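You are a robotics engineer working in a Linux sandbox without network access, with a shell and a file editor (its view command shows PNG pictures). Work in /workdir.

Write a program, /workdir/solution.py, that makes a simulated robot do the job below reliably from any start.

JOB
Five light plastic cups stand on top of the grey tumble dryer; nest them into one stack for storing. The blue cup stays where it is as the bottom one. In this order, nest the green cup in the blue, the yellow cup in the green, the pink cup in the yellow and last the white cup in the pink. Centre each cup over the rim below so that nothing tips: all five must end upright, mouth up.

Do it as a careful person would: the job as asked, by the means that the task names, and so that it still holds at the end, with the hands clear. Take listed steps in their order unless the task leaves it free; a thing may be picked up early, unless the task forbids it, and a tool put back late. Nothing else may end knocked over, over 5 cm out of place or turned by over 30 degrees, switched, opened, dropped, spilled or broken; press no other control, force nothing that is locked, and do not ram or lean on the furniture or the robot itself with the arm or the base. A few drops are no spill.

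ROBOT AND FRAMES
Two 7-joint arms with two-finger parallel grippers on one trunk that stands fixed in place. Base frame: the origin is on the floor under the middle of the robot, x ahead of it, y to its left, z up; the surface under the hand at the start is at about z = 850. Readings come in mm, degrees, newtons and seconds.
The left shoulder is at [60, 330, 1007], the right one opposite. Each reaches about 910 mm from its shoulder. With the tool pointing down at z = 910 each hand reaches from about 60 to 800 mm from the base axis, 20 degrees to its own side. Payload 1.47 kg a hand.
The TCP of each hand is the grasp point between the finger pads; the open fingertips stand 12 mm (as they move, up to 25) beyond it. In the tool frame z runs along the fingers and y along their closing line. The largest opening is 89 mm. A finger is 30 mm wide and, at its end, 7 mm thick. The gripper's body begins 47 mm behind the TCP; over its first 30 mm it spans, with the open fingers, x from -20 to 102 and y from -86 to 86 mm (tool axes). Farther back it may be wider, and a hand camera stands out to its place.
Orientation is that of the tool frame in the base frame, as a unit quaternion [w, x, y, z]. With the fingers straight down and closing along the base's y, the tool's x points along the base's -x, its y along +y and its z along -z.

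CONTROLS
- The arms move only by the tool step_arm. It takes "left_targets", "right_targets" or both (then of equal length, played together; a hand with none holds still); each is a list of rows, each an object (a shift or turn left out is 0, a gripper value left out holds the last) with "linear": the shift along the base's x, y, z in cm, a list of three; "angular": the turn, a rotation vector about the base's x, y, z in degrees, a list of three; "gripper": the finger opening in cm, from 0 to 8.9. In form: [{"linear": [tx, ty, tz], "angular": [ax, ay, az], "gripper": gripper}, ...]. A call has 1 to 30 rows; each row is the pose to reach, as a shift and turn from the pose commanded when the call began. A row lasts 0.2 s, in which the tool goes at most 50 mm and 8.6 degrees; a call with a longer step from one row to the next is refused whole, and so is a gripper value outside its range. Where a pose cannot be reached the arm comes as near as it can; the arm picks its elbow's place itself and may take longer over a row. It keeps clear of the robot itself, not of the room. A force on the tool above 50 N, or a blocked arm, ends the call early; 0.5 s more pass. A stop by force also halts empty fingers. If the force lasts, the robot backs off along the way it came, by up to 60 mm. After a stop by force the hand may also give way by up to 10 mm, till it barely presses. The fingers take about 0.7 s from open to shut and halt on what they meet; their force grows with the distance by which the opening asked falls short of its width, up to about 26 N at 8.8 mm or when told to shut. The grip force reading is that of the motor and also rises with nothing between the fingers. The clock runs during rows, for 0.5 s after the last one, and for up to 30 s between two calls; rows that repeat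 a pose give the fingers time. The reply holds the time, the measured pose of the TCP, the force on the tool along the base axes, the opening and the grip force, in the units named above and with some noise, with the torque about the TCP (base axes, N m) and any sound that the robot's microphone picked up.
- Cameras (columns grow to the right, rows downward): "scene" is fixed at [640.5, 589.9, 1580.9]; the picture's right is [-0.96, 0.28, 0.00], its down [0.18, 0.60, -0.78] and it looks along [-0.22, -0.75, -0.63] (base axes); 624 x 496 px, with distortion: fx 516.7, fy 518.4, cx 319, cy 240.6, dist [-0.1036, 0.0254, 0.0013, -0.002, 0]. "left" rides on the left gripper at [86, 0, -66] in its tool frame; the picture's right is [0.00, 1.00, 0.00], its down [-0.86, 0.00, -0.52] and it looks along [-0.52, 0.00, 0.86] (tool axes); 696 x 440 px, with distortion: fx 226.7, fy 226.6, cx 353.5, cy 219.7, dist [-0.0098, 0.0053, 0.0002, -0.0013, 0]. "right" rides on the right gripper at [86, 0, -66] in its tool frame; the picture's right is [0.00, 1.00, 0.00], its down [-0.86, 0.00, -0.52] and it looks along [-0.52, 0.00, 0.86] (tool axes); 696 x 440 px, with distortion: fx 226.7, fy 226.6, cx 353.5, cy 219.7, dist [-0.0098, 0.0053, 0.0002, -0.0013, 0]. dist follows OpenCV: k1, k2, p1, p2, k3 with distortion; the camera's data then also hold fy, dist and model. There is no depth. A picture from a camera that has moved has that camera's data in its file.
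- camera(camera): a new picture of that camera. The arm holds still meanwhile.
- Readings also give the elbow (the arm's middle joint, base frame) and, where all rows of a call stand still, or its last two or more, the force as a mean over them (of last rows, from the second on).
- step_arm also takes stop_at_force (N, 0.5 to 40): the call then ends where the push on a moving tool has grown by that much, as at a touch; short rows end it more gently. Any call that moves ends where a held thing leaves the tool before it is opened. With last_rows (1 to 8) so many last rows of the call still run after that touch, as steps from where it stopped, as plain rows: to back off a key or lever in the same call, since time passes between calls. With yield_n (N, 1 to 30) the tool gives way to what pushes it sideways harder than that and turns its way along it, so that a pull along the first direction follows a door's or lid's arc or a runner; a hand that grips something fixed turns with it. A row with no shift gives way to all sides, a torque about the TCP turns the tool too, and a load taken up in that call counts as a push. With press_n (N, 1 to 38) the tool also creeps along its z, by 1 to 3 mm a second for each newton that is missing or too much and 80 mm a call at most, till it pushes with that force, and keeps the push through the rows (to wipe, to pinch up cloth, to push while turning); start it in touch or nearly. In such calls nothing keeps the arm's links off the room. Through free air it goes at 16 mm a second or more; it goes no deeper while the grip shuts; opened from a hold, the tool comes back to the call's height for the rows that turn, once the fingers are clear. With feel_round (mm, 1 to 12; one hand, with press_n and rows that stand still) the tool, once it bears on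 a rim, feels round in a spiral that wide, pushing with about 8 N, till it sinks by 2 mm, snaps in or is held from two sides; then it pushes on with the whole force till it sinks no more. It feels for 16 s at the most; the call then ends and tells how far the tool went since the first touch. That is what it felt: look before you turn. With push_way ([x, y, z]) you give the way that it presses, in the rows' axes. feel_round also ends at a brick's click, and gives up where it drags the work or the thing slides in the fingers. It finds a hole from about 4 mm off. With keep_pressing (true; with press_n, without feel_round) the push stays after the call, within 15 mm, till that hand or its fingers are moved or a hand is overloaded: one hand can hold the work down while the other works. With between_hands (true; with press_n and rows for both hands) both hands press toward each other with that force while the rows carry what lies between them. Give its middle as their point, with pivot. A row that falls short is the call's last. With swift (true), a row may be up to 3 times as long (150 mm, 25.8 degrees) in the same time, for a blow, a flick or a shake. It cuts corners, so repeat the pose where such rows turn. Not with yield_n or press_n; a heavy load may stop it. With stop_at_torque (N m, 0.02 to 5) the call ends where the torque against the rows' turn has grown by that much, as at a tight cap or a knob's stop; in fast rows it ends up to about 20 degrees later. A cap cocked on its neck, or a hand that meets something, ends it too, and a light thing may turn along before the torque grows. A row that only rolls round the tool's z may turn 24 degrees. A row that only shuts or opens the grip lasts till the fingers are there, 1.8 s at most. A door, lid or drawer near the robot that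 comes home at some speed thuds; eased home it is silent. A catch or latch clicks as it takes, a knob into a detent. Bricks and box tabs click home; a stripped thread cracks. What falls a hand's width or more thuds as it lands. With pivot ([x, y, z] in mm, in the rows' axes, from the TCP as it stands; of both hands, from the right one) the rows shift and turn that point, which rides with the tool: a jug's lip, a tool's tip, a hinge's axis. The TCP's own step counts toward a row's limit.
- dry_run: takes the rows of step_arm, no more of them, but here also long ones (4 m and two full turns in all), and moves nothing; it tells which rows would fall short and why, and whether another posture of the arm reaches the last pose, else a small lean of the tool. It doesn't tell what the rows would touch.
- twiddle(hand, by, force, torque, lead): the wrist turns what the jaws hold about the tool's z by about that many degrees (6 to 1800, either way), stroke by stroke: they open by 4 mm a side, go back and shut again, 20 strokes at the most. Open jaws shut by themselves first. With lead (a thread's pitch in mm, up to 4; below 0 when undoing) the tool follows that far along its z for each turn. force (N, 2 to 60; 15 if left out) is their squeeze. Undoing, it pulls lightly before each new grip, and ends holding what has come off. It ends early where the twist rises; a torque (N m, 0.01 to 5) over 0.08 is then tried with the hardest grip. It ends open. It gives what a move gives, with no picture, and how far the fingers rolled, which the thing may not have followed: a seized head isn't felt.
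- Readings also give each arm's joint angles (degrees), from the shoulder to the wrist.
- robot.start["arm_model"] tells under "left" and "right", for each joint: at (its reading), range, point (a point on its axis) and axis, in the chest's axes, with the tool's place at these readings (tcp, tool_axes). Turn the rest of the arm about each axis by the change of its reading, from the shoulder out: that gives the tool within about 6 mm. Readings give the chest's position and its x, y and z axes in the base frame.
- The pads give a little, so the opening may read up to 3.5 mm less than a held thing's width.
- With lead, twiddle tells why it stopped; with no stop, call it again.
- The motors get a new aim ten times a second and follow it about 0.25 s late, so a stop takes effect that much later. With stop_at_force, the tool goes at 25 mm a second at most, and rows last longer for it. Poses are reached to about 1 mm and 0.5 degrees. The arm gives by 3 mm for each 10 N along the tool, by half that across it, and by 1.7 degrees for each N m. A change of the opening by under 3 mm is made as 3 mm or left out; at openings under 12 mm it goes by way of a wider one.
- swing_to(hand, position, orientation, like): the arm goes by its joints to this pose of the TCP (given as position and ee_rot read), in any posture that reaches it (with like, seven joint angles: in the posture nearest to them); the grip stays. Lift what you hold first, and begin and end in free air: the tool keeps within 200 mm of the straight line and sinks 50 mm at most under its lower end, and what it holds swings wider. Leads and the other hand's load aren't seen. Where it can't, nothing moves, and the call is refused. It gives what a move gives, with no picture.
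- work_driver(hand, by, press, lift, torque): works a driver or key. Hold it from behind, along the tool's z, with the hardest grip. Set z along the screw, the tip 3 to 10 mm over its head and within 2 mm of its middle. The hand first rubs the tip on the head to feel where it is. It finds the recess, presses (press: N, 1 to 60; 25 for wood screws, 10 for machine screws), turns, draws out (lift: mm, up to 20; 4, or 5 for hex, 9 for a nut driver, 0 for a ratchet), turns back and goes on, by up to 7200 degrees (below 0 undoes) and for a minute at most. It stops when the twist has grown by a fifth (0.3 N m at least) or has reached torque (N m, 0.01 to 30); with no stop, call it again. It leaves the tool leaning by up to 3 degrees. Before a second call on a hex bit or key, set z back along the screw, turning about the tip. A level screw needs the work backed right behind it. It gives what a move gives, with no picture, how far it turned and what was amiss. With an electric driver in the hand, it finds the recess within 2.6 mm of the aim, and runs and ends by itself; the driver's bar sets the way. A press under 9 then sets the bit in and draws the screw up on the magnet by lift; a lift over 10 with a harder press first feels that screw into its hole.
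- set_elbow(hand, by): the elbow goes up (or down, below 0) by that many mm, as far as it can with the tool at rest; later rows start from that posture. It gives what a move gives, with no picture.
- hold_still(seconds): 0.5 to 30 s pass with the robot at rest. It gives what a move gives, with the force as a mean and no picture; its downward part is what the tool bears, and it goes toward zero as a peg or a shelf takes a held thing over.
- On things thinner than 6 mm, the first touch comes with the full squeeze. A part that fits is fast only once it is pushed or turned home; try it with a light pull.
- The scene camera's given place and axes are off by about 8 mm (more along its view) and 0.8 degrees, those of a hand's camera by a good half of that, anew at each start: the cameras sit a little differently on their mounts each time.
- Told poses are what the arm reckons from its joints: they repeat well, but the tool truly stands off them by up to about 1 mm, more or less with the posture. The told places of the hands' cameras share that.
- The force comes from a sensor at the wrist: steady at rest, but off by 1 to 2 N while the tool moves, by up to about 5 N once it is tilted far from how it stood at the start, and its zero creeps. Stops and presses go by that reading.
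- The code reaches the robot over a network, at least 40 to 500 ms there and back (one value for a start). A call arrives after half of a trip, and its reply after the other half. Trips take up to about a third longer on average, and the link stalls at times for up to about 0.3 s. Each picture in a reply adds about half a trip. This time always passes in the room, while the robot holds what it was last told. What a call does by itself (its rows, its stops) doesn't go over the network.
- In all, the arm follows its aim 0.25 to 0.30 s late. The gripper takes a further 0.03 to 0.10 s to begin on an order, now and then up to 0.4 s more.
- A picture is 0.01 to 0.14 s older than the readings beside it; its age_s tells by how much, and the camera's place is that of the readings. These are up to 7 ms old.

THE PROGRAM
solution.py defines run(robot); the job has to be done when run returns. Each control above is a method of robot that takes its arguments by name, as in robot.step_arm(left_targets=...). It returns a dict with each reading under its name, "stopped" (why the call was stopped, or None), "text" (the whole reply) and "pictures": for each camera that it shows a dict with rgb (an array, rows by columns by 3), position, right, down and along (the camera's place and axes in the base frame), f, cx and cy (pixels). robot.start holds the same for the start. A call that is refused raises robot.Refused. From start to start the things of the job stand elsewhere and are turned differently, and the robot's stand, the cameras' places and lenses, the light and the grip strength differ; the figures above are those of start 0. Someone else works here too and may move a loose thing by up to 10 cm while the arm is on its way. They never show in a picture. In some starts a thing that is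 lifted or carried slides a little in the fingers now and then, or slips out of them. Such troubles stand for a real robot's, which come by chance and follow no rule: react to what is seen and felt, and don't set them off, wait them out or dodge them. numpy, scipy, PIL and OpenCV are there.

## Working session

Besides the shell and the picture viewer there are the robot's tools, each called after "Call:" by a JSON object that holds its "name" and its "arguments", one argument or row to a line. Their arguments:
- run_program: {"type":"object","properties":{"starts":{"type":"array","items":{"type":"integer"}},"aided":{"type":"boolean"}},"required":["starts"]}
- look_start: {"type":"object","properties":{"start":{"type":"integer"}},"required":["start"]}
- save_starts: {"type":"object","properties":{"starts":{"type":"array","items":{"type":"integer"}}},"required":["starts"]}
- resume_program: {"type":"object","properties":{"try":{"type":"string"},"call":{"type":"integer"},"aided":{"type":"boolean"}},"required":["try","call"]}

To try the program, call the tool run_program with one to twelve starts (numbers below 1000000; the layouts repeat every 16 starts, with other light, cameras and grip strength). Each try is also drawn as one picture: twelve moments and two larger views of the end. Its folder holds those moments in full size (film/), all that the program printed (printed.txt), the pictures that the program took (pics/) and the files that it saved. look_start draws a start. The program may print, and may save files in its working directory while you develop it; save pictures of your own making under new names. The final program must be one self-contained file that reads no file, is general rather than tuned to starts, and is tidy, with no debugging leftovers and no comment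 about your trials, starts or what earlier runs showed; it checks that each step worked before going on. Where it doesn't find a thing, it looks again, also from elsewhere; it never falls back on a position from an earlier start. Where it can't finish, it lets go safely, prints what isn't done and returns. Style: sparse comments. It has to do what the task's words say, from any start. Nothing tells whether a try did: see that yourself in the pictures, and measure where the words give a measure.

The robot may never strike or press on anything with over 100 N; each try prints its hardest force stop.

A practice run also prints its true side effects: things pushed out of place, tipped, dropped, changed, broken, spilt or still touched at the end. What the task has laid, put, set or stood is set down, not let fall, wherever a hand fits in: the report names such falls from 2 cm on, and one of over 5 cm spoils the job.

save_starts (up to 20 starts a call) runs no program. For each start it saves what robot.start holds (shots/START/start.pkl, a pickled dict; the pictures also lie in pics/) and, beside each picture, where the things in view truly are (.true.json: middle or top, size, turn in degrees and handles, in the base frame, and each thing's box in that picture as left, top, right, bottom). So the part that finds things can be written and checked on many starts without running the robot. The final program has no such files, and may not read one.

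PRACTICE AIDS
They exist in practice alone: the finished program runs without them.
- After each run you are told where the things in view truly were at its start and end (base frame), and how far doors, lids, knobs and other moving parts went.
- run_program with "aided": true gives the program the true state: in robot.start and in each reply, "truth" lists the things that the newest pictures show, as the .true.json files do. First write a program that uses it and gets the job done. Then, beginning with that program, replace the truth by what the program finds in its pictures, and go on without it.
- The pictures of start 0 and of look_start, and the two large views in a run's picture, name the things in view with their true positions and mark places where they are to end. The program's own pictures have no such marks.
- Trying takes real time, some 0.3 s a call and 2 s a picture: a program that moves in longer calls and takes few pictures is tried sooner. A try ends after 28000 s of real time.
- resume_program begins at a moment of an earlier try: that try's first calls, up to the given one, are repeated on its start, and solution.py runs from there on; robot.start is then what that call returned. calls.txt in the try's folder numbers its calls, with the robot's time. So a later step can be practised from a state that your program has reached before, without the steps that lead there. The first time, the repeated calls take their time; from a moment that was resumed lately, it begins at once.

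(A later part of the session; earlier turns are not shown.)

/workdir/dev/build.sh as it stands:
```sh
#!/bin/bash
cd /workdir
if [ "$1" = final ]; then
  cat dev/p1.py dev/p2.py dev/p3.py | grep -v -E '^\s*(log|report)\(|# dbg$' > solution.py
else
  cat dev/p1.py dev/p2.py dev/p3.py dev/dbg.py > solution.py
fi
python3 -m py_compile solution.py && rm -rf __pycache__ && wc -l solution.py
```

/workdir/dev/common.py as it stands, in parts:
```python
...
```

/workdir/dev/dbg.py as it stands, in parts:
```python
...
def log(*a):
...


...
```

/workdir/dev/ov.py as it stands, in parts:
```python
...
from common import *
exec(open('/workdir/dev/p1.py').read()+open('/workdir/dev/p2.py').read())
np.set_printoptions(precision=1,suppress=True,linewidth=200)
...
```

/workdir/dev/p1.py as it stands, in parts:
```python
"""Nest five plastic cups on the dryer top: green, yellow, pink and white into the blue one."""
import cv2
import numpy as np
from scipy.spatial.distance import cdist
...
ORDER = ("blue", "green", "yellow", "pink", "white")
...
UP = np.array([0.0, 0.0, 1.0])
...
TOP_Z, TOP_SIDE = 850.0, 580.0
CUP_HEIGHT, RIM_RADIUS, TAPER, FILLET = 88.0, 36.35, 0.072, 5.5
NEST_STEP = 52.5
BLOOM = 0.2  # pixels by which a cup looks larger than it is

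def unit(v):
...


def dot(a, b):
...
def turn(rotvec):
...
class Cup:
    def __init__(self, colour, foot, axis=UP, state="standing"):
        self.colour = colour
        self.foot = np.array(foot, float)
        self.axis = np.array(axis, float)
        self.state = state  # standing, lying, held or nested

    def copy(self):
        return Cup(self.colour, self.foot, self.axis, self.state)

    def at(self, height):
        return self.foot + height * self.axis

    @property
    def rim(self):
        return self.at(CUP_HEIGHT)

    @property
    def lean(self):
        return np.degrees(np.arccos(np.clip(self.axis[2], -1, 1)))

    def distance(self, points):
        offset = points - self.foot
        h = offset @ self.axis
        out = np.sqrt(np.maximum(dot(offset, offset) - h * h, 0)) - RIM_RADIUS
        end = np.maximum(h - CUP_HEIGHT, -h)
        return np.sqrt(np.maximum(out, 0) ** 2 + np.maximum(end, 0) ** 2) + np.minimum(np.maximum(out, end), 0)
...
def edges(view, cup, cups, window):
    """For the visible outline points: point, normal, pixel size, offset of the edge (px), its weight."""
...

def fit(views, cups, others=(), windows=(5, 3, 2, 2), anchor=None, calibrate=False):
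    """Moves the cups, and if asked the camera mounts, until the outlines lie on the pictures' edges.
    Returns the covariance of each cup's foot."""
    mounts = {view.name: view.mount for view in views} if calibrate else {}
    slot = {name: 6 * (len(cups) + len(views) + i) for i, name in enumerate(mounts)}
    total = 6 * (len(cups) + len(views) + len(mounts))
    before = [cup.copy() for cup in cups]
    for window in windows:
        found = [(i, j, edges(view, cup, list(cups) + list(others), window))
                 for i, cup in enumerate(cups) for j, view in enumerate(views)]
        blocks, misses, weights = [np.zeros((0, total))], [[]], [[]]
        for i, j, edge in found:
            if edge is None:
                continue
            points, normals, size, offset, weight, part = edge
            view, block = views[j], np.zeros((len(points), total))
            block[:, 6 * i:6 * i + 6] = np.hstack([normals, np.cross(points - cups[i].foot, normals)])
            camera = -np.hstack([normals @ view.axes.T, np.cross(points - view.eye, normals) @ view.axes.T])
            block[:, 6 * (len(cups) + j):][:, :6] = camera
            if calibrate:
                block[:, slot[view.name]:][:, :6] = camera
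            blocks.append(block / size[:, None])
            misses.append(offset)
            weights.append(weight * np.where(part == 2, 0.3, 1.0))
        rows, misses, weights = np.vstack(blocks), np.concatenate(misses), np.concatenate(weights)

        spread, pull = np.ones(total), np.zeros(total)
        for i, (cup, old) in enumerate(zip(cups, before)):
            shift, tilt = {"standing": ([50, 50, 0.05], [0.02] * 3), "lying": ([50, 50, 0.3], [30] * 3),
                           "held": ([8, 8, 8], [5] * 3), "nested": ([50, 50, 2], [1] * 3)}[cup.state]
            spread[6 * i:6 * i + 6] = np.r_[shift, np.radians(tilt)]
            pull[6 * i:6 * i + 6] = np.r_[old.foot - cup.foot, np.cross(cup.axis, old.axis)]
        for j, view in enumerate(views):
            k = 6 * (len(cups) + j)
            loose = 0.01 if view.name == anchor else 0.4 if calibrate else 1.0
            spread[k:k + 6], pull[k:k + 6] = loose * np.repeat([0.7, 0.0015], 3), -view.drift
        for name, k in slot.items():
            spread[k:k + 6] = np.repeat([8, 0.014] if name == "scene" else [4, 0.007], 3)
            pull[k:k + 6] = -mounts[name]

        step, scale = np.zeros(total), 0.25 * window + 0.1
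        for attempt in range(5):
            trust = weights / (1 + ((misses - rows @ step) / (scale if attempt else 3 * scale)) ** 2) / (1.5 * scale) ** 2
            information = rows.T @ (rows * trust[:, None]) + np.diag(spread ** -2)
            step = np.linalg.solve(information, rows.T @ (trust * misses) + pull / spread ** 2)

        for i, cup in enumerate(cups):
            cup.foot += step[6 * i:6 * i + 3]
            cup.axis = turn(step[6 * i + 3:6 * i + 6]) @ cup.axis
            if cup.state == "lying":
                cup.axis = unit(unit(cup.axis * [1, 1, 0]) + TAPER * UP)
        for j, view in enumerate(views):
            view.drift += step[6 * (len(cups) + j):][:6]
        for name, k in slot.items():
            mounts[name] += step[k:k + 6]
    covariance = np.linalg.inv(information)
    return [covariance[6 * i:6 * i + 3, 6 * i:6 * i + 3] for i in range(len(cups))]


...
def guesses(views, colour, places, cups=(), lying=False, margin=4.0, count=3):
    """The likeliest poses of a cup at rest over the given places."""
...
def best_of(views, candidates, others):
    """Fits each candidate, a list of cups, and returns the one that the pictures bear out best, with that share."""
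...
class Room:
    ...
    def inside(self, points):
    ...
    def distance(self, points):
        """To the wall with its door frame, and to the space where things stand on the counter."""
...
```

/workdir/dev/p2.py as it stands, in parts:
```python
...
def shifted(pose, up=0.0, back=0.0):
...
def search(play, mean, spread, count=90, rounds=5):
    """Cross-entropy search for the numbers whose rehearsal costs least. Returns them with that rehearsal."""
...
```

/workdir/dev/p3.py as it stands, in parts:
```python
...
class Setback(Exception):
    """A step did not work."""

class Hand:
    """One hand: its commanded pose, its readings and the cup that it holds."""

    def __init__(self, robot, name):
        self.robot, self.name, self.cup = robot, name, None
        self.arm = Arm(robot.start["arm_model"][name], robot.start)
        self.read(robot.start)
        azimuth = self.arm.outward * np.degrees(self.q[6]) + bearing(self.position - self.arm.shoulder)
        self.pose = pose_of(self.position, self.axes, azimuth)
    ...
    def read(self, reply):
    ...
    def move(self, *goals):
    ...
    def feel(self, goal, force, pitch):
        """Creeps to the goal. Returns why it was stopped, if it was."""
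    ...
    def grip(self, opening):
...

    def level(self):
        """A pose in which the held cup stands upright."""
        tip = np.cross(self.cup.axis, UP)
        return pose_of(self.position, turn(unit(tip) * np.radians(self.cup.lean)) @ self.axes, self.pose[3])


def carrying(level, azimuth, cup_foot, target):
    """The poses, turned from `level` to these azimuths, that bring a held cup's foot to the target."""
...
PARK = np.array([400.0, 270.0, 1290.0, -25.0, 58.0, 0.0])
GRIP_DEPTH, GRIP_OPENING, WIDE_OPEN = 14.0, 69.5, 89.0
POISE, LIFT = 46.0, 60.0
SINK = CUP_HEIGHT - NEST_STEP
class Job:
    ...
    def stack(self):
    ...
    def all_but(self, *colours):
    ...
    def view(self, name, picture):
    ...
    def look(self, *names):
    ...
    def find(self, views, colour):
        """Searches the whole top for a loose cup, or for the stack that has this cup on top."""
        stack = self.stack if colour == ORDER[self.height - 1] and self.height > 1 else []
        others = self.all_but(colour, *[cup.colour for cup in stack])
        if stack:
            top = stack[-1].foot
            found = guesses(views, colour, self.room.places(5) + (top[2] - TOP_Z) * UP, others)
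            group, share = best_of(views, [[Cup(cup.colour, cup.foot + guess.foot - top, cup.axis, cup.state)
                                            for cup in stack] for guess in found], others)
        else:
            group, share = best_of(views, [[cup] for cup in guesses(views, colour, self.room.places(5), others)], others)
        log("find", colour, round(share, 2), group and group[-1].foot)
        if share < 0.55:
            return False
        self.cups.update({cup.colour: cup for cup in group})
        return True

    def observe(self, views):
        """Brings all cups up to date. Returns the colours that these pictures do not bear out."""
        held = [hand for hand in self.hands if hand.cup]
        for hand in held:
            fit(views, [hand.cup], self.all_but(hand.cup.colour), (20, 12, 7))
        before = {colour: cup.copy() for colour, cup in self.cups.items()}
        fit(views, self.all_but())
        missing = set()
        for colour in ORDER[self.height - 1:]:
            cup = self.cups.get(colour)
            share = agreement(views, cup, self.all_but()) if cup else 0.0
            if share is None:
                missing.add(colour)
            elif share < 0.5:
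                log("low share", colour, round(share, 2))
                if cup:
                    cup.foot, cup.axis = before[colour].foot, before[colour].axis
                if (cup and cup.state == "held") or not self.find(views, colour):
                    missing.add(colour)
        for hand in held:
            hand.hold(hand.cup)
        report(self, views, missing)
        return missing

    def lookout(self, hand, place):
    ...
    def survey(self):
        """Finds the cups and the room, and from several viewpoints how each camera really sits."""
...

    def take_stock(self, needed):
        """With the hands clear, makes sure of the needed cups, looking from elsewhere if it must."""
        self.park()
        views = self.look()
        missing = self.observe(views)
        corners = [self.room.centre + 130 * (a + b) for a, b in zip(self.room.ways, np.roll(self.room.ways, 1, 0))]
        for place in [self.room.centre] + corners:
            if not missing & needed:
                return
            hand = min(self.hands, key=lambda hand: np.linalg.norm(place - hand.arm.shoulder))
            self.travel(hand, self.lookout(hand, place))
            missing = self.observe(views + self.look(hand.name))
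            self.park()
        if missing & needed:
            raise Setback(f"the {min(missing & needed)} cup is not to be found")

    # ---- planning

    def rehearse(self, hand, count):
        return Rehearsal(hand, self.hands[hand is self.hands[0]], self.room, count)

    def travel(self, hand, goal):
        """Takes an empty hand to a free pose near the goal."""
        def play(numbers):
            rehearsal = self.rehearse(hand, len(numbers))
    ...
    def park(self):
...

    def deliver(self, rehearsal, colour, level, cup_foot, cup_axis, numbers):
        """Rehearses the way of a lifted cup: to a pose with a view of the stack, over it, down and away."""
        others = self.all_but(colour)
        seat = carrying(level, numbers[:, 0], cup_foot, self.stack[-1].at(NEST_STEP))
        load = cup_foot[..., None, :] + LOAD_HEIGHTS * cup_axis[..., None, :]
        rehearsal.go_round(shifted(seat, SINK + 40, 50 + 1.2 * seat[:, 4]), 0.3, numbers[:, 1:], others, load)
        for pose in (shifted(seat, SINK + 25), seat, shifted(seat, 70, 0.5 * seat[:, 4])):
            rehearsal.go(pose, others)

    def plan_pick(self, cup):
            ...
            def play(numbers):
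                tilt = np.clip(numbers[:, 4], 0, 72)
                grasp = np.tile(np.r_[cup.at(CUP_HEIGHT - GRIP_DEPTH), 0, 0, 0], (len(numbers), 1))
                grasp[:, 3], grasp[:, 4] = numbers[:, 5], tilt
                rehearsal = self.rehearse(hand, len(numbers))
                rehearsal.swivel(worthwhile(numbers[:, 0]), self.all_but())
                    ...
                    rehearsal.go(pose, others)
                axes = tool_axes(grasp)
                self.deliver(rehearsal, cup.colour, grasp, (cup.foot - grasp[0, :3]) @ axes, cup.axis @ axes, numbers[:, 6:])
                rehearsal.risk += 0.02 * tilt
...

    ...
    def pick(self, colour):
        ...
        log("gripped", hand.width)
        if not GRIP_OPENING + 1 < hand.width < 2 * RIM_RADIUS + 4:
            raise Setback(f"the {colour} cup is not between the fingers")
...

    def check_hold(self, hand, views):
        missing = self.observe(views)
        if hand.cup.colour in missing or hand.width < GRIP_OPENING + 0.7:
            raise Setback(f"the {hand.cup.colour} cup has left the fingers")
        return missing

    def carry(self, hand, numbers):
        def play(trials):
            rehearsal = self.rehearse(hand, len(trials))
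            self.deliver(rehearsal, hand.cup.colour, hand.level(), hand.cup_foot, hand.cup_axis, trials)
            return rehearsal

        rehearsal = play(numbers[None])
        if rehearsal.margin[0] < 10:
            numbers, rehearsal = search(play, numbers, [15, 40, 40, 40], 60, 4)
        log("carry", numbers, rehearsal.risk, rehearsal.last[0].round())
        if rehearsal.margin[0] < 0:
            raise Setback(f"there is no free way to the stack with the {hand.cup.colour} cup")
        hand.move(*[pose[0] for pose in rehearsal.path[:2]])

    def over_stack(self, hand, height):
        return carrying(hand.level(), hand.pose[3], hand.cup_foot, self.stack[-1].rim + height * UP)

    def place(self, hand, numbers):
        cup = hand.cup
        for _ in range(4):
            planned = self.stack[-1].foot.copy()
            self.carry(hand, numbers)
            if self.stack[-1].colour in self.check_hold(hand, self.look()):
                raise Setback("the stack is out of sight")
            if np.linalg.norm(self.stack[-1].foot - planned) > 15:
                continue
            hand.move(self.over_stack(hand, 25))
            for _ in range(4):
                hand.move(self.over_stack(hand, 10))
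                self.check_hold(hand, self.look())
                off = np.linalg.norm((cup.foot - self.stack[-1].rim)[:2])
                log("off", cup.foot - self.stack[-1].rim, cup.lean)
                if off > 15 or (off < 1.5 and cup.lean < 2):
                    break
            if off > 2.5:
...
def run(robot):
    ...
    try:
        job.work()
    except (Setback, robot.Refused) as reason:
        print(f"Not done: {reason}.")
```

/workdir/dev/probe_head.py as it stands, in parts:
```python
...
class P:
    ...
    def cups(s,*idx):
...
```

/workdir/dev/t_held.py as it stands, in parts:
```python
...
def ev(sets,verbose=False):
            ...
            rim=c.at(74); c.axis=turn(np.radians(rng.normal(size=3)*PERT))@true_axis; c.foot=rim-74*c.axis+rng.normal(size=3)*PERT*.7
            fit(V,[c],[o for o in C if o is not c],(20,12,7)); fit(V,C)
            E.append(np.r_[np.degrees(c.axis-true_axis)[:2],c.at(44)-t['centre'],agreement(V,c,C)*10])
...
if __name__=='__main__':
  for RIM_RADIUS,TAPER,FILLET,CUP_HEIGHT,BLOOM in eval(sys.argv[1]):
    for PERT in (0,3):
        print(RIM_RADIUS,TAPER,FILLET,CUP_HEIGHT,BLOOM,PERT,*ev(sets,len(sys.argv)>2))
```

View /tmp/v.png

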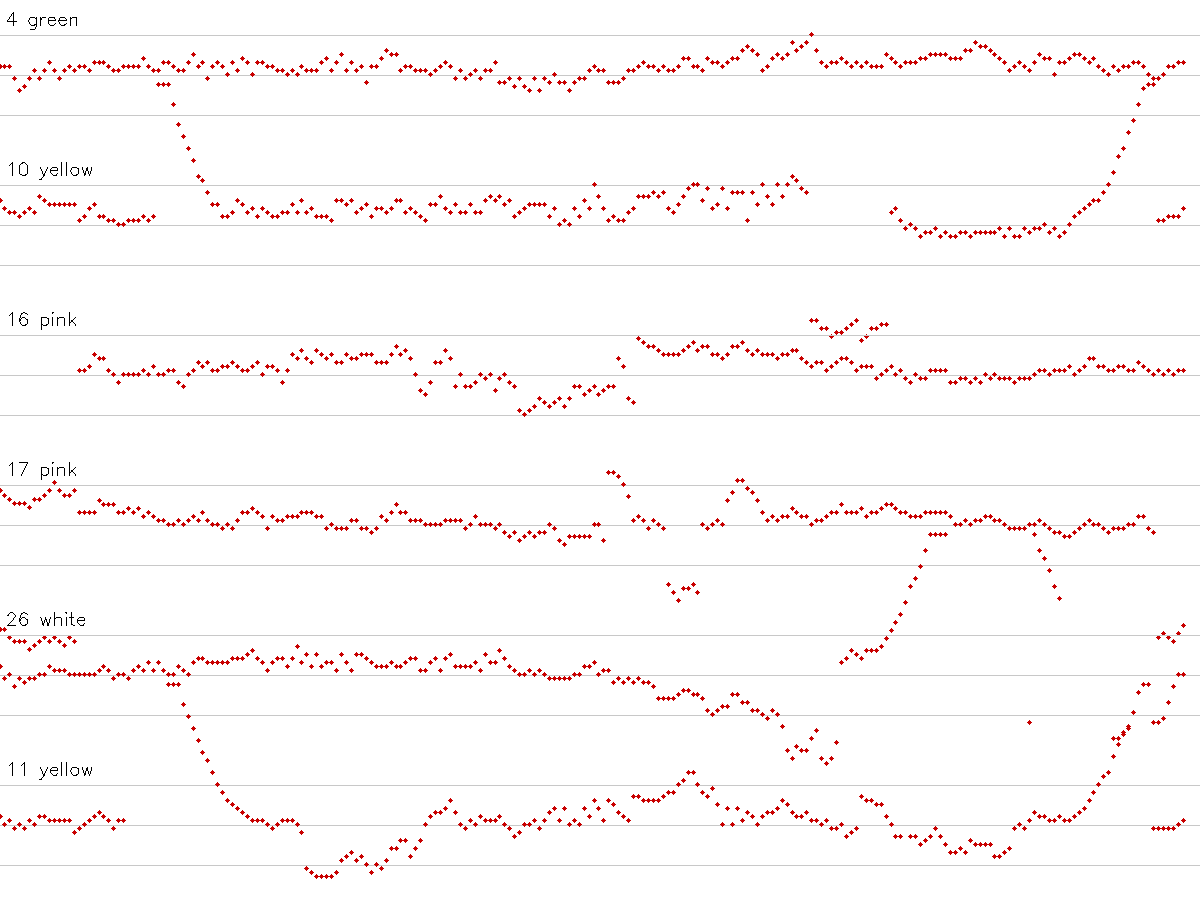

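```bash
cd /workdir && python3 - <<'E'
s=open('dev/p1.py').read()
s=s.replace("np.cross(points - cups[i].foot, normals)])","np.cross(points - cups[i].waist, normals)])")
s=s.replace("weights.append(weight * np.where(part == 2, 0.3, 1.0))","weights.append(weight * np.where(part == 2, 0.5, 1.0) / (1 + (np.where(part == 0, OVAL, 0.5) / size) ** 2))")
s=s.replace('''            shift, tilt = {"standing": ([50, 50, 0.05], [0.02] * 3), "lying": ([50, 50, 0.3], [30] * 3),
                           "held": ([8, 8, 8], [5] * 3), "nested": ([50, 50, 2], [1] * 3)}[cup.state]
            spread[6 * i:6 * i + 6] = np.r_[shift, np.radians(tilt)]
            pull[6 * i:6 * i + 6] = np.r_[old.foot - cup.foot, np.cross(cup.axis, old.axis)]
''','''            across, up, tilt = FREEDOM[cup.state]
            spread[6 * i:6 * i + 6] = np.r_[across, across, up, np.radians([tilt] * 3)]
            pull[6 * i:6 * i + 6] = np.r_[old.waist - cup.waist, np.cross(cup.axis, old.axis)]
''')
s=s.replace('''            cup.foot += step[6 * i:6 * i + 3]
            cup.axis = turn(step[6 * i + 3:6 * i + 6]) @ cup.axis
            if cup.state == "lying":
                cup.axis = unit(unit(cup.axis * [1, 1, 0]) + TAPER * UP)
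''','''            waist = cup.waist + step[6 * i:6 * i + 3]
            cup.axis = turn(step[6 * i + 3:6 * i + 6]) @ cup.axis
            if cup.state == "lying":
                cup.axis = unit(unit(cup.axis * [1, 1, 0]) + TAPER * UP)
            cup.foot = cup.foot + waist - cup.waist
''')
s=s.replace('''    covariance = np.linalg.inv(information)
    return [covariance[6 * i:6 * i + 3, 6 * i:6 * i + 3] for i in range(len(cups))]
''','')
s=s.replace('''lie on the pictures' edges.
    Returns the covariance of each cup's foot."""''','''lie on the pictures' edges."""''')
s=s.replace("windows=(5, 3, 2, 2), anchor=None, calibrate=False","windows=(5, 3, 2, 2), calibrate=False")
s=s.replace("loose = 0.01 if view.name == anchor else 0.4 if calibrate else 1.0","loose = 0.4 if calibrate else 1.0")
s=s.replace('''    @property
    def lean(self):''','''    @property
    def waist(self):
        return self.at(CUP_HEIGHT - GRIP_DEPTH)

    @property
    def lean(self):''')
s=s.replace("  # standing, lying, held or nested","")
s=s.replace("NEST_STEP = 52.5\n","""NEST_STEP, GRIP_DEPTH = 52.5, 14.0
OVAL = 1.5
# How far a cup in each state is expected to stray between two looks: sideways, in height, in degrees.
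FREEDOM = {"standing": (50, 0.05, 0.02), "lying": (50, 0.3, 30), "nested": (50, 0.2, 0.1),
           "held": (2, 2, 0.7), "unsure": (8, 8, 6)}
""")
open('dev/p1.py','w').write(s)
s=open('dev/t_held.py').read()
s=s.replace("fit(V,[c],[o for o in C if o is not c],(20,12,7)); fit(V,C)","c.state='unsure'; fit(V,[c],[o for o in C if o is not c],(20,12,7)); fit(V,C)").replace("CUP_HEIGHT,BLOOM in","CUP_HEIGHT,BLOOM,OVAL in").replace("BLOOM,PERT,","BLOOM,OVAL,PERT,").replace("(0,3)","(3,)")
open('dev/t_held.py','w').write(s)
E
python3 dev/t_held.py "[(36.35,.072,5.5,88,.2,o) for o in (.5,1,1.5,2,3,5)]+[(36.35,.072,f,88,.2,2) for f in (4,5,6,7)]"
```

```text
36.35 0.072 5.5 88 0.2 0.5 3 rms [0.35, 0.64, 0.78, 0.48, 0.85, 8.55] mean [-0.18, 0.34, -0.66, 0.3, -0.73, 8.5]
36.35 0.072 5.5 88 0.2 1 3 rms [0.33, 0.3, 0.76, 0.6, 1.17, 8.58] mean [-0.18, 0.02, -0.66, 0.39, -0.98, 8.52]
36.35 0.072 5.5 88 0.2 1.5 3 rms [0.31, 0.29, 0.75, 0.69, 1.17, 8.6] mean [-0.15, -0.11, -0.65, 0.49, -0.96, 8.54]
36.35 0.072 5.5 88 0.2 2 3 rms [0.29, 0.33, 0.73, 0.78, 1.25, 8.55] mean [-0.12, -0.18, -0.64, 0.57, -1.0, 8.49]
36.35 0.072 5.5 88 0.2 3 3 rms [0.3, 0.36, 0.69, 0.91, 1.37, 8.46] mean [-0.05, -0.21, -0.62, 0.69, -1.11, 8.4]
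36.35 0.072 5.5 88 0.2 5 3 rms [0.32, 0.48, 0.68, 1.04, 1.49, 8.22] mean [-0.01, -0.06, -0.61, 0.83, -1.25, 8.17]
36.35 0.072 4 88 0.2 2 3 rms [0.3, 0.28, 0.72, 0.63, 1.04, 8.59] mean [-0.11, -0.0, -0.63, 0.42, -0.86, 8.54]
36.35 0.072 5 88 0.2 2 3 rms [0.3, 0.28, 0.72, 0.72, 1.16, 8.62] mean [-0.12, -0.13, -0.64, 0.51, -0.95, 8.57]
36.35 0.072 6 88 0.2 2 3 rms [0.28, 0.4, 0.74, 0.8, 1.35, 8.51] mean [-0.12, -0.24, -0.66, 0.6, -1.06, 8.45]
36.35 0.072 7 88 0.2 2 3 rms [0.3, 0.49, 0.74, 0.87, 1.47, 8.41] mean [-0.13, -0.31, -0.65, 0.67, -1.13, 8.36]
```

```bash
cd /workdir && sed -i 's/^OVAL = 1.5/OVAL = 1.0/; s/36.35, 0.072, 5.5/36.35, 0.072, 5.0/' dev/p1.py && python3 - <<'E'
s=open('dev/p3.py').read()
s=s.replace("GRIP_DEPTH, GRIP_OPENING, WIDE_OPEN = 14.0, 69.5, 89.0","GRIP_OPENING, WIDE_OPEN = 69.5, 89.0")
s=s.replace("cup.at(CUP_HEIGHT - GRIP_DEPTH)","cup.waist")
s=s.replace('''        for hand in held:
            fit(views, [hand.cup], self.all_but(hand.cup.colour), (20, 12, 7))
''','''        for hand in held:
            self.follow_slip(views, hand.cup)
''')
s=s.replace('''    def observe(self, views):
''','''    def follow_slip(self, views, cup):
        others, trial = self.all_but(cup.colour), Cup(cup.colour, cup.foot, cup.axis, "unsure")
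        fit(views, [trial], others, (24, 14, 8, 4, 2))
        tipped = len(views) > 1 and np.degrees(np.linalg.norm(trial.axis - cup.axis)) > 2
        if tipped or np.linalg.norm(trial.rim - cup.rim) > 3:
            best, _ = best_of(views, [[cup.copy()], [trial]], others)
            log("slip?", trial.rim - cup.rim, np.degrees(trial.axis - cup.axis), best == [trial])
            if best == [trial]:
                cup.foot, cup.axis = trial.foot, trial.axis

    def observe(self, views):
''')
i=s.index("    def check_hold(");
s=s[:i]+'''    def check_hold(self, hand, views):
        missing, cup = self.observe(views), hand.cup
        if cup.colour in missing or not hand.gripping:
            raise Setback(f"the {cup.colour} cup has left the fingers")
        height = -dot(hand.cup_foot, hand.cup_axis)
        if not 58 < height < CUP_HEIGHT + 3 or np.linalg.norm(np.cross(hand.cup_foot, hand.cup_axis)) > 15:
            raise Setback(f"the {cup.colour} cup has slid too far in the fingers")
        return missing

    def carry(self, hand, numbers, target):
        def play(trials):
            rehearsal = self.rehearse(hand, len(trials))
            self.deliver(rehearsal, hand.cup.colour, hand.level(), hand.cup_foot, hand.cup_axis, target, trials)
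            return rehearsal

        rehearsal = play(numbers[None])
        if rehearsal.margin[0] < 15:
            numbers, rehearsal = search(play, numbers, [15, 40, 40, 40], 60, 4)
        log("carry", numbers, rehearsal.risk, rehearsal.last[0].round())
        if rehearsal.margin[0] < 0:
            raise Setback(f"there is no free way with the {hand.cup.colour} cup")
        hand.move(*[pose[0] for pose in rehearsal.path[:2]])

    def over_stack(self, hand, height):
        return hand.bringing(self.stack[-1].rim + height * UP)

    def centre(self, hand):
        """Brings the held cup just over the rim below. Returns whether the pictures show it centred there."""
        hand.move(self.over_stack(hand, 25))
        for _ in range(4):
            hand.move(self.over_stack(hand, 10))
            self.check_hold(hand, self.look())
            off = np.linalg.norm((hand.cup.foot - self.stack[-1].rim)[:2])
            log("off", hand.cup.foot - self.stack[-1].rim, round(hand.cup.lean, 1))
            if off > 15 or (off < 1.5 and hand.cup.lean < 1.5):
                break
        return off < 2.5

    def lower(self, hand):
        """Eases the held cup in. Returns False if it bears on the rim; once inside it is never drawn back."""
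        hand.move(self.over_stack(hand, 10))
        for force in (3, 4, 6):
            stopped = hand.feel(self.over_stack(hand, -SINK - 3), force, 2.5)
            depth = (self.stack[-1].rim - hand.cup.foot)[2]
            log("depth", round(depth, 1), bool(stopped))
            if not hand.gripping:
                raise Setback(f"the {hand.cup.colour} cup has left the fingers")
            if not 12 < depth < SINK - 7:
                break
            self.observe(self.look())
        return depth > 12

    def place(self, hand, numbers):
        for _ in range(4):
            target = self.stack[-1].at(NEST_STEP)
            self.carry(hand, numbers, target)
            if self.stack[-1].colour in self.check_hold(hand, self.look()):
                raise Setback("the stack is out of sight")
            if np.linalg.norm(self.stack[-1].at(NEST_STEP) - target) < 15:
                if self.centre(hand) and self.lower(hand):
                    return
                hand.move(shifted(hand.pose, up=35))
        raise Setback(f"the {hand.cup.colour} cup would not go in")

    def set_down(self, hand):
        """Stands the held cup on the nearest free spot that the hand can get to."""
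        cup, places = hand.cup, self.room.places(25)
        free = np.min([other.distance(places + 44 * UP) for other in self.all_but(cup.colour)], axis=0)
        crowding = np.maximum(110 - free, 0) + np.maximum(90 - self.room.inside(places), 0)
        cost = np.linalg.norm(places - cup.foot, axis=1) + 10 * crowding
        for _ in range(5):
            place = places[np.argmin(cost)]
            cost[np.linalg.norm(places - place, axis=1) < 70] = np.inf
            try:
                self.carry(hand, np.r_[hand.pose[3], 0, 0, 0], place)
                break
            except Setback:
                if not hand.gripping:
                    raise
        else:
            raise Setback(f"there is no room to set the {cup.colour} cup down")
        self.observe(self.look())
        hand.move(hand.bringing(place + 60 * UP), hand.bringing(place + 15 * UP))
        hand.feel(hand.bringing(place - 8 * UP), 3, 2.5)
        self.cups[cup.colour] = Cup(cup.colour, place)

    def release(self, hand):
        hand.cup = None
        hand.grip(WIDE_OPEN)
        hand.move(shifted(hand.pose, 45), shifted(hand.pose, 70, 0.5 * hand.pose[4]))

    def free_hands(self):
        for hand in self.hands:
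            if hand.cup and hand.gripping:
                self.set_down(hand)
            elif hand.cup:
                del self.cups[hand.cup.colour]
            if hand.cup or hand.pose[2] < TOP_Z + CUP_HEIGHT + 25:
                self.release(hand)

    def step(self):
        """Takes stock, then nests the next cup."""
        self.free_hands()
        self.take_stock()
        if self.height < len(ORDER):
            hand, numbers = self.pick(ORDER[self.height])
            self.check_hold(hand, self.look(hand.name))
            self.place(hand, numbers)
            hand.cup.state = "unsure"
            self.release(hand)

    def work(self):
        self.survey()
        setbacks = 0
        while self.height < len(ORDER):
            try:
                self.step()
            except (Setback, self.robot.Refused) as reason:
                log("SETBACK", reason)
                setbacks += 1
                if setbacks > 12:
                    raise
                print(f"Trying again: {reason}.")


def run(robot):
    job = Job(robot)
    try:
        job.work()
        print("The five cups are nested.")
    except (Setback, robot.Refused) as reason:
        print(f"Not done, {reason}. Not nested: {', '.join(ORDER[job.height:])}.")
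        with suppress(Setback, robot.Refused):
            job.free_hands()
            job.park()
'''
s=s.replace('''    def level(self):''','''    @property
    def gripping(self):
        return GRIP_OPENING + 1 < self.width < 2 * RIM_RADIUS + 5

    def bringing(self, target):
        return carrying(self.level(), self.pose[3], self.cup_foot, target)

    def level(self):''')
s=s.replace("if not GRIP_OPENING + 1 < hand.width < 2 * RIM_RADIUS + 4:","if not hand.gripping:")
s=s.replace("def deliver(self, rehearsal, colour, level, cup_foot, cup_axis, numbers):","def deliver(self, rehearsal, colour, level, cup_foot, cup_axis, target, numbers):")
s=s.replace("seat = carrying(level, numbers[:, 0], cup_foot, self.stack[-1].at(NEST_STEP))","seat = carrying(level, numbers[:, 0], cup_foot, target)")
s=s.replace("self.deliver(rehearsal, cup.colour, grasp, (cup.foot - grasp[0, :3]) @ axes, cup.axis @ axes, numbers[:, 6:])","""self.deliver(rehearsal, cup.colour, grasp, (cup.foot - cup.waist) @ axes, cup.axis @ axes,
                             self.stack[-1].at(NEST_STEP), numbers[:, 6:])""")
i=s.index("    def take_stock(");j=s.index("    # ---- planning")
s=s[:i]+'''    def count_stack(self):
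        """Takes the next cup into the stack if it is seen to sit there, upright and well down."""
        below, cup = self.stack[-1], self.cups[ORDER[self.height]]
        off = cup.foot - below.at(NEST_STEP)
        log("count", cup.colour, off, round(cup.lean, 1)) if np.linalg.norm(off) < 60 else None
        if np.linalg.norm(off[:2]) < 6 and abs(off[2]) < 15 and cup.lean < 8:
            cup.state = "nested"
            self.height += 1
            return True
        if cup.state == "unsure":
            raise Setback(f"the {cup.colour} cup does not sit properly")
        return False

    def take_stock(self):
        """With the hands clear, makes sure of the stack and of the next cup, looking from elsewhere if need be."""
        self.park()
        views = parked = self.look()
        ways = self.room.ways
        places = [self.room.centre + 130 * way for way in np.vstack([np.zeros(3), ways + np.roll(ways, 1, 0)])]
        while self.height < len(ORDER):
            missing = self.observe(views) & set(ORDER[self.height - 1:self.height + 1])
            if not missing:
                if not self.count_stack():
                    return
            elif places:
                place = places.pop(0)
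                hand = min(self.hands, key=lambda hand: np.linalg.norm(place - hand.arm.shoulder))
                self.travel(hand, self.lookout(hand, place))
                views = parked + self.look(hand.name)
                self.park()
            else:
                raise Failure(f"the {min(missing)} cup is not to be found")

'''+s[j:]
s=s.replace('''class Hand:''','''class Failure(Exception):
    """The job cannot be finished."""


class Hand:''')
s=s.replace("    except (Setback, robot.Refused) as reason:\n        print(f\"Not","    except (Failure, Setback, robot.Refused) as reason:\n        print(f\"Not")
s=s.replace('''            group, share = best_of(views, [[cup] for cup in guesses(views, colour, self.room.places(5), others)], others)
''','''            found = guesses(views, colour, self.room.places(5), others)
            if self.stack and colour == ORDER[self.height]:
                found.append(Cup(colour, self.stack[-1].at(NEST_STEP), UP, "unsure"))
            group, share = best_of(views, [[cup] for cup in found], others)
''')
open('dev/p3.py','w').write(s)
s=open('dev/p1.py').read()
s=s.replace('"""\nimport cv2','"""\nfrom contextlib import suppress\n\nimport cv2')
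open('dev/p1.py','w').write(s)
E
dev/build.sh
cat > dev/sum.sh <<'E'
#!/bin/bash
for n in "$@"; do d=$(ls -d /workdir/runs/$(printf %03d $n)_*); echo "== $d"; grep -E "SETBACK|slip|find|low share|depth|count|REFUSED|TEXT|gripped|STOP" $d/log.txt | grep -v "changed by as much" | cut -c1-230 | tr '\n' ';' | sed 's/;/; /g'; echo; done
E
chmod +x dev/sum.sh
```

```text
1226 solution.py
```

Call:
{"name": "run_program", "arguments": {
  "starts": [1,2,3,5],
  "aided": true
}}

```text
start 1: the program ran to its end; ended at 248 s after 151 calls; force stops 0; side effects: none; picture: runs/008_start1/film.png
truly, at the start (base frame, mm): rinsing cup middle [658.0, 221.0, 894.0], turned 6.0 degrees; rinsing cup middle [684.0, 3.0, 894.0], turned 92.0 degrees; rinsing cup middle [630.0, -286.0, 894.0], turned -51.0 degrees; rinsing cup middle [785.0, 189.0, 894.0], turned 13.0 degrees; rinsing cup middle [738.0, -277.0, 894.0], turned -180.0 degrees; spray bottle trigger middle [650.0, 437.0, 1075.0], turned to -0.0 degrees (shut 0.0, open 20.0)
truly, at the end (base frame, mm): rinsing cup middle [684.0, 2.0, 947.0], turned -22.0 degrees; rinsing cup middle [684.0, 2.0, 894.0], turned 92.0 degrees; rinsing cup middle [684.0, 2.0, 998.0], turned -25.0 degrees; rinsing cup middle [684.0, 3.0, 1051.0], turned -15.0 degrees; rinsing cup middle [684.0, 3.0, 1105.0], turned -153.0 degrees; spray bottle trigger middle [650.0, 437.0, 1075.0], turned to -0.0 degrees (shut 0.0, open 20.0); spray bottle middle [650.0, 400.0, 985.0], turned -90.0 degrees
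truly, parts that move: spray bottle trigger turns from 0 (shut) to 20 (open) degrees: -0 at the start, -0 to -0 on the way, -0 at the end; tumble dryer water tank slides from 0 (shut) to 200 (open) mm: 0 at the start, 0 to 0 on the way, 0 at the end; tumble dryer program dial turns from 0 (shut) to 315 (open) degrees: -0 at the start, -0 to -0 on the way, -0 at the end; refill pump slides from 0 (shut) to 30 (open) mm: -0 at the start, -0 to -0 on the way, -0 at the end
The five cups are nested.

start 2: the program ran to its end; ended at 247 s after 146 calls; force stops 0; side effects: none; picture: runs/008_start2/film.png
truly, at the start (base frame, mm): rinsing cup middle [681.0, 286.0, 894.0], turned 83.0 degrees; rinsing cup middle [538.0, 45.0, 894.0], turned -160.0 degrees; rinsing cup middle [354.0, -24.0, 894.0], turned -19.0 degrees; rinsing cup middle [678.0, -43.0, 894.0], turned -156.0 degrees; rinsing cup middle [617.0, -168.0, 894.0], turned 23.0 degrees
truly, at the end (base frame, mm): rinsing cup middle [537.0, 44.0, 947.0], turned 32.0 degrees; rinsing cup middle [537.0, 44.0, 894.0], turned -160.0 degrees; rinsing cup middle [537.0, 44.0, 1000.0], turned -5.0 degrees; rinsing cup middle [537.0, 44.0, 1052.0], turned -149.0 degrees; rinsing cup middle [537.0, 43.0, 1104.0], turned 38.0 degrees
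truly, parts that move: tumble dryer program dial turns from 0 (shut) to 315 (open) degrees: -0 at the start, -0 to -0 on the way, -0 at the end; tumble dryer water tank slides from 0 (shut) to 200 (open) mm: 0 at the start, 0 to 0 on the way, 0 at the end; spray bottle trigger turns from 0 (shut) to 20 (open) degrees: -0 at the start, -0 to -0 on the way, -0 at the end
The five cups are nested.

start 3: the program ran to its end; ended at 214 s after 144 calls; force stops 0; side effects: none; picture: runs/008_start3/film.png
truly, at the start (base frame, mm): rinsing cup middle [699.0, 295.0, 894.0], turned -107.0 degrees; rinsing cup middle [631.0, 17.0, 894.0], turned -50.0 degrees; rinsing cup middle [492.0, 24.0, 894.0], turned 136.0 degrees; rinsing cup middle [828.0, 15.0, 894.0], turned -136.0 degrees; rinsing cup middle [531.0, -107.0, 894.0], turned -41.0 degrees
truly, at the end (base frame, mm): rinsing cup middle [631.0, 18.0, 946.0], turned -135.0 degrees; rinsing cup middle [631.0, 18.0, 894.0], turned -50.0 degrees; rinsing cup middle [631.0, 18.0, 997.0], turned 147.0 degrees; rinsing cup middle [632.0, 19.0, 1050.0], turned -145.0 degrees; rinsing cup middle [632.0, 19.0, 1102.0], turned -41.0 degrees
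truly, parts that move: tumble dryer program dial turns from 0 (shut) to 315 (open) degrees: -0 at the start, -0 to -0 on the way, -0 at the end; tumble dryer water tank slides from 0 (shut) to 200 (open) mm: 0 at the start, 0 to 0 on the way, 0 at the end; spray bottle trigger turns from 0 (shut) to 20 (open) degrees: -0 at the start, -0 to -0 on the way, -0 at the end; refill pump slides from 0 (shut) to 30 (open) mm: -0 at the start, -0 to -0 on the way, -0 at the end
The five cups are nested.

start 5: the program ran to its end; ended at 206 s after 139 calls; force stops 0; side effects: cup tipped; picture: runs/008_start5/film.png
truly, at the start (base frame, mm): rinsing cup middle [798.0, 74.0, 894.0], turned -133.0 degrees; rinsing cup middle [550.0, -71.0, 894.0], turned -12.0 degrees; rinsing cup middle [410.0, 31.0, 894.0], turned -82.0 degrees; rinsing cup middle [832.0, -342.0, 894.0], turned 37.0 degrees; rinsing cup middle [472.0, -267.0, 894.0], turned -153.0 degrees
truly, at the end (base frame, mm): rinsing cup middle [551.0, -70.0, 946.0], turned -166.0 degrees; rinsing cup middle [551.0, -71.0, 894.0], turned -12.0 degrees; rinsing cup middle [550.0, -70.0, 999.0], turned -99.0 degrees; rinsing cup middle [866.0, -349.0, 883.0], turned 83.0 degrees; rinsing cup middle [472.0, -267.0, 894.0], turned -153.0 degrees
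truly, parts that move: tumble dryer program dial turns from 0 (shut) to 315 (open) degrees: -0 at the start, -0 to -0 on the way, -0 at the end; tumble dryer power button slides from 0 (shut) to 2 (open) mm: -0 at the start, -0 to -0 on the way, -0 at the end; tumble dryer start button slides from 0 (shut) to 2 (open) mm: -0 at the start, -0 to -0 on the way, -0 at the end; tumble dryer water tank slides from 0 (shut) to 200 (open) mm: 0 at the start, 0 to 0 on the way, 0 at the end; spray bottle trigger turns from 0 (shut) to 20 (open) degrees: -0 at the start, -0 to -0 on the way, -0 at the end; refill pump slides from 0 (shut) to 30 (open) mm: -0 at the start, -0 to -0 on the way, -0 at the end
Trying again: the right hand was stopped: stopped in row 12 (right hand): the held thing left the tool; the commanded pose is now the measured one.
Not done, the pink cup is not to be found. Not nested: pink, white.
```

```bash
cd /workdir; cat > dev/sum.sh <<'E'
#!/bin/bash
for d in /workdir/runs/$(printf %03d $1)_start${2:-*}; do echo "== $(basename $d)"; grep -E "SETBACK|slip|find|low share|depth|REFUSED|TEXT|gripped|STOP" $d/log.txt | grep -v "changed by as much" | cut -c1-200 | tr '\n' ';' | sed 's/;/; /g'; echo; done
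E
dev/sum.sh 8; grep -n -A22 "plan pink" runs/008_start5/log.txt | cut -c1-260; cat runs/008_start5/calls.txt | sed -n 88,104p | cut -c1-200
sed -i 's|glob.glob(f./workdir/runs/{int(run):03d}_\*.)\[0\]|glob.glob("/workdir/runs/%03d_start%s"%(int(str(run).split(".")[0]),(str(run).split(".")+["*"])[1]))[0]|' dev/ov.py; grep -n glob dev/ov.py
```

```text
== 008_start1
[0 0s] find white 0.92 [ 739.5 -279.8 850. ]; [29 64s] gripped 72.6; [43 83s] depth 34.0 True; [60 111s] gripped 73.0; [74 131s] depth 37.3 False; [94 166s] gripped 73.0; [108 187s] depth 36.7 True; [125 214s] gripped 71.8; [143 236s] depth 35.4 False; 
== 008_start2
[0 0s] find white 0.88 [ 624.4 -170.2 850. ]; [31 68s] gripped 72.3; [45 88s] depth 35.3 True; [62 117s] gripped 73.3; [76 137s] depth 36.4 True; [93 166s] gripped 73.3; [107 187s] depth 35.7 True; [124 214s] gripped 72.0; [136 228s] slip? [-0.7 0.7 3. ] [-0.2 -0.3 -0. ] False; [138 236s] depth 36.2 True; 
== 008_start3
[0 0s] find white 0.92 [ 530.9 -107.1 850. ]; [29 60s] gripped 73.3; [43 77s] depth 35.5 True; [60 102s] gripped 73.3; [74 118s] depth 37.4 False; [91 144s] gripped 73.3; [98 152s] slip? [-0.2 -0.6 -0.2] [-0.5 -2.4 -0.1] False; [105 163s] depth 35.3 True; [122 187s] gripped 72.9; [136 204s] depth 37.4 False; 
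== 008_start5
[0 0s] find white 0.9 [ 477. -268. 850.]; [33 63s] gripped 73.3; [51 82s] depth 35.5 True; [72 111s] gripped 72.7; [86 127s] depth 34.6 True; [102 151s] gripped 71.6; [105 156s] STOP stopped in row 12 (right hand): the held thing left the tool;  the commanded pose is now the measured one; [105 156s] TEXT 1, 1198.9] right joints allow a turn about the tool's z of: [170.0, -220.0] chest position: [-0.1, -0.0, 1007.2] chest axes: [[1.0, 0.0, 0.0], [0.0, 1.0, 0.0001], [0.0, -0.0001, 1.0]] ; [105 156s] SETBACK the right hand was stopped: stopped in row 12 (right hand): the held thing left the tool;  the commanded pose is now the measured one; [113 165s] low share pink 0.0; [113 165s] find pink 0.37 [ 853.4 -345.7 850. ]; [118 172s] low share pink 0.0; [118 172s] find pink 0.35 [ 854.3 -344.6 850. ]; [124 182s] low share pink 0.0; [124 182s] find pink 0.38 [ 857.3 -345.9 850. ]; [129 190s] low share pink 0.0; [129 190s] find pink 0.33 [ 853.3 -346.5 850. ]; [134 199s] low share pink 0.0; [134 199s] find pink 0.34 [ 853.6 -345.6 850. ]; [139 206s] low share pink 0.0; [139 206s] find pink 0.41 [ 853.3 -346. 850. ]; 
62:[94 137s] plan pink right [ -0.1 -26.6 8.4 -37.2 34.8 -39.4 -6.9 -49.8 4.5 4.7] [6.6] [ 33. 55. 22. 201. 301. 24. 31. 39.] [7.5]
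63-[98 144s] obs 18 rs b:0.74(0.4,-0.9,-0.0) g:0.6(0.6,-1.1,-0.5)L1.3/1 y:1.0(0.9,1.2,-0.5)L0.8/1 p:1.0(0.7,-0.0,-0.0) w:1.0(0.0,0.6,0.1)
64-[100 146s] obs 19 r b:-(0.4,-0.9,-0.0) g:-(0.6,-1.1,-0.5)L1.3/1 y:-(0.9,1.2,-0.5)L0.8/1 p:1.0(0.7,0.0,-0.0) w:-(0.0,0.6,0.1) ['white', 'yellow']
65-[102 151s] gripped 71.6
66-[104 153s] obs 20 r b:-(0.4,-0.9,-0.0) g:-(0.6,-1.1,-0.5)L1.3/1 y:-(0.9,1.2,-0.5)L0.8/1 p:0.86(1.2,-0.3,0.6)L0.1/0 w:-(0.0,0.6,0.1) ['white', 'yellow']
67-[104 153s] carry [ -6.9 -49.8 4.5 4.7] [2.7] [ 33. 75. 22. 200. 343. 42. 40. 39.]
68-[105 156s] STOP stopped in row 12 (right hand): the held thing left the tool; the commanded pose is now the measured one
69-[105 156s] TEXT 1, 1198.9] right joints allow a turn about the tool's z of: [170.0, -220.0] chest position: [-0.1, -0.0, 1007.2] chest axes: [[1.0, 0.0, 0.0], [0.0, 1.0, 0.0001], [0.0, -0.0001, 1.0]] heard: thud stopped in row 12 (right hand): the held thin
70-[105 156s] resync [ 21.6 -13.8 -25.1 -1.4 0.2 0.4]
71-[105 156s] SETBACK the right hand was stopped: stopped in row 12 (right hand): the held thing left the tool; the commanded pose is now the measured one
72-[108 160s] travel right [ -0.1 1.2 6.8 -0.9 -3.3 -1.1 0. 11.7 7.4 -24.6 1.4 -1.2] [0.5] [ 40. 185. 215. 285. 309. 62. 51. 39.] [2.6]
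73-[110 165s] q err [-3.9 -0.8 1. -0.4 2.6 2.6 -1.8]
74-[113 165s] low share pink 0.0
75-[113 165s] find pink 0.37 [ 853.4 -345.7 850. ]
76-[113 165s] obs 21 lrs b:0.73(0.9,-0.2,-0.0) g:0.64(0.8,-1.5,-0.5)L1.3/1 y:1.0(0.9,0.8,-0.6)L0.8/1 w:0.99(-0.0,1.0,0.1) ['pink']
77-[113 165s] travel right [0. 0. 0. 0. 0. 0. 0. 0. 0. 0. 0. 0.] [0.] [ 53. 183. 158. 334. 309. 210. 52. 40.] [0.7]
78-[115 169s] q err [-0.4 0. 0.1 -0.4 0. 0.4 0.3]
79-[116 169s] travel right [ -0.1 -7.1 -1.8 3.6 -3.1 -2. 0. -17.6 12.4 -5.6 -4.4 0.7] [0.1] [ 44. 185. 159. 326. 309. 196. 53. 40.] [0.9]
80-[118 172s] q err [-0.6 0. 0.2 -0.3 0.3 0.4 -0. ]
81-[118 172s] low share pink 0.0
82-[118 172s] find pink 0.35 [ 854.3 -344.6 850. ]
83-[118 172s] obs 22 lrsr b:0.72(1.0,-0.5,-0.0) g:0.72(0.4,-0.9,-0.5)L1.3/1 y:1.0(0.8,0.8,-0.5)L0.8/1 w:0.98(0.1,1.0,0.1) ['pink']
84-[118 172s] travel right [0. 0. 0. 0. 0. 0. 0. 0. 0. 0. 0. 0.] [0.] [ 45. 185. 201. 343. 310. 160. 53. 39.] [1.3]
88 130.4 s step_arm
89 131.7 s step_arm
90 134.3 s step_arm
91 136.7 s step_arm
92 136.8 s camera
93 136.9 s camera
94 137.0 s camera
95 141.1 s step_arm
96 144.3 s step_arm
97 144.3 s camera
98 144.4 s camera
99 146.1 s step_arm
100 146.2 s camera
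101 148.9 s step_arm
102 150.9 s step_arm
103 152.7 s step_arm
104 152.8 s camera
5:import glob
7:    d=pickle.load(open(glob.glob("/workdir/runs/%03d_start%s"%(int(str(run).split(".")[0]),(str(run).split(".")+["*"])[1]))[0]+f'/obs{int(n):02d}.pkl','rb'))
```

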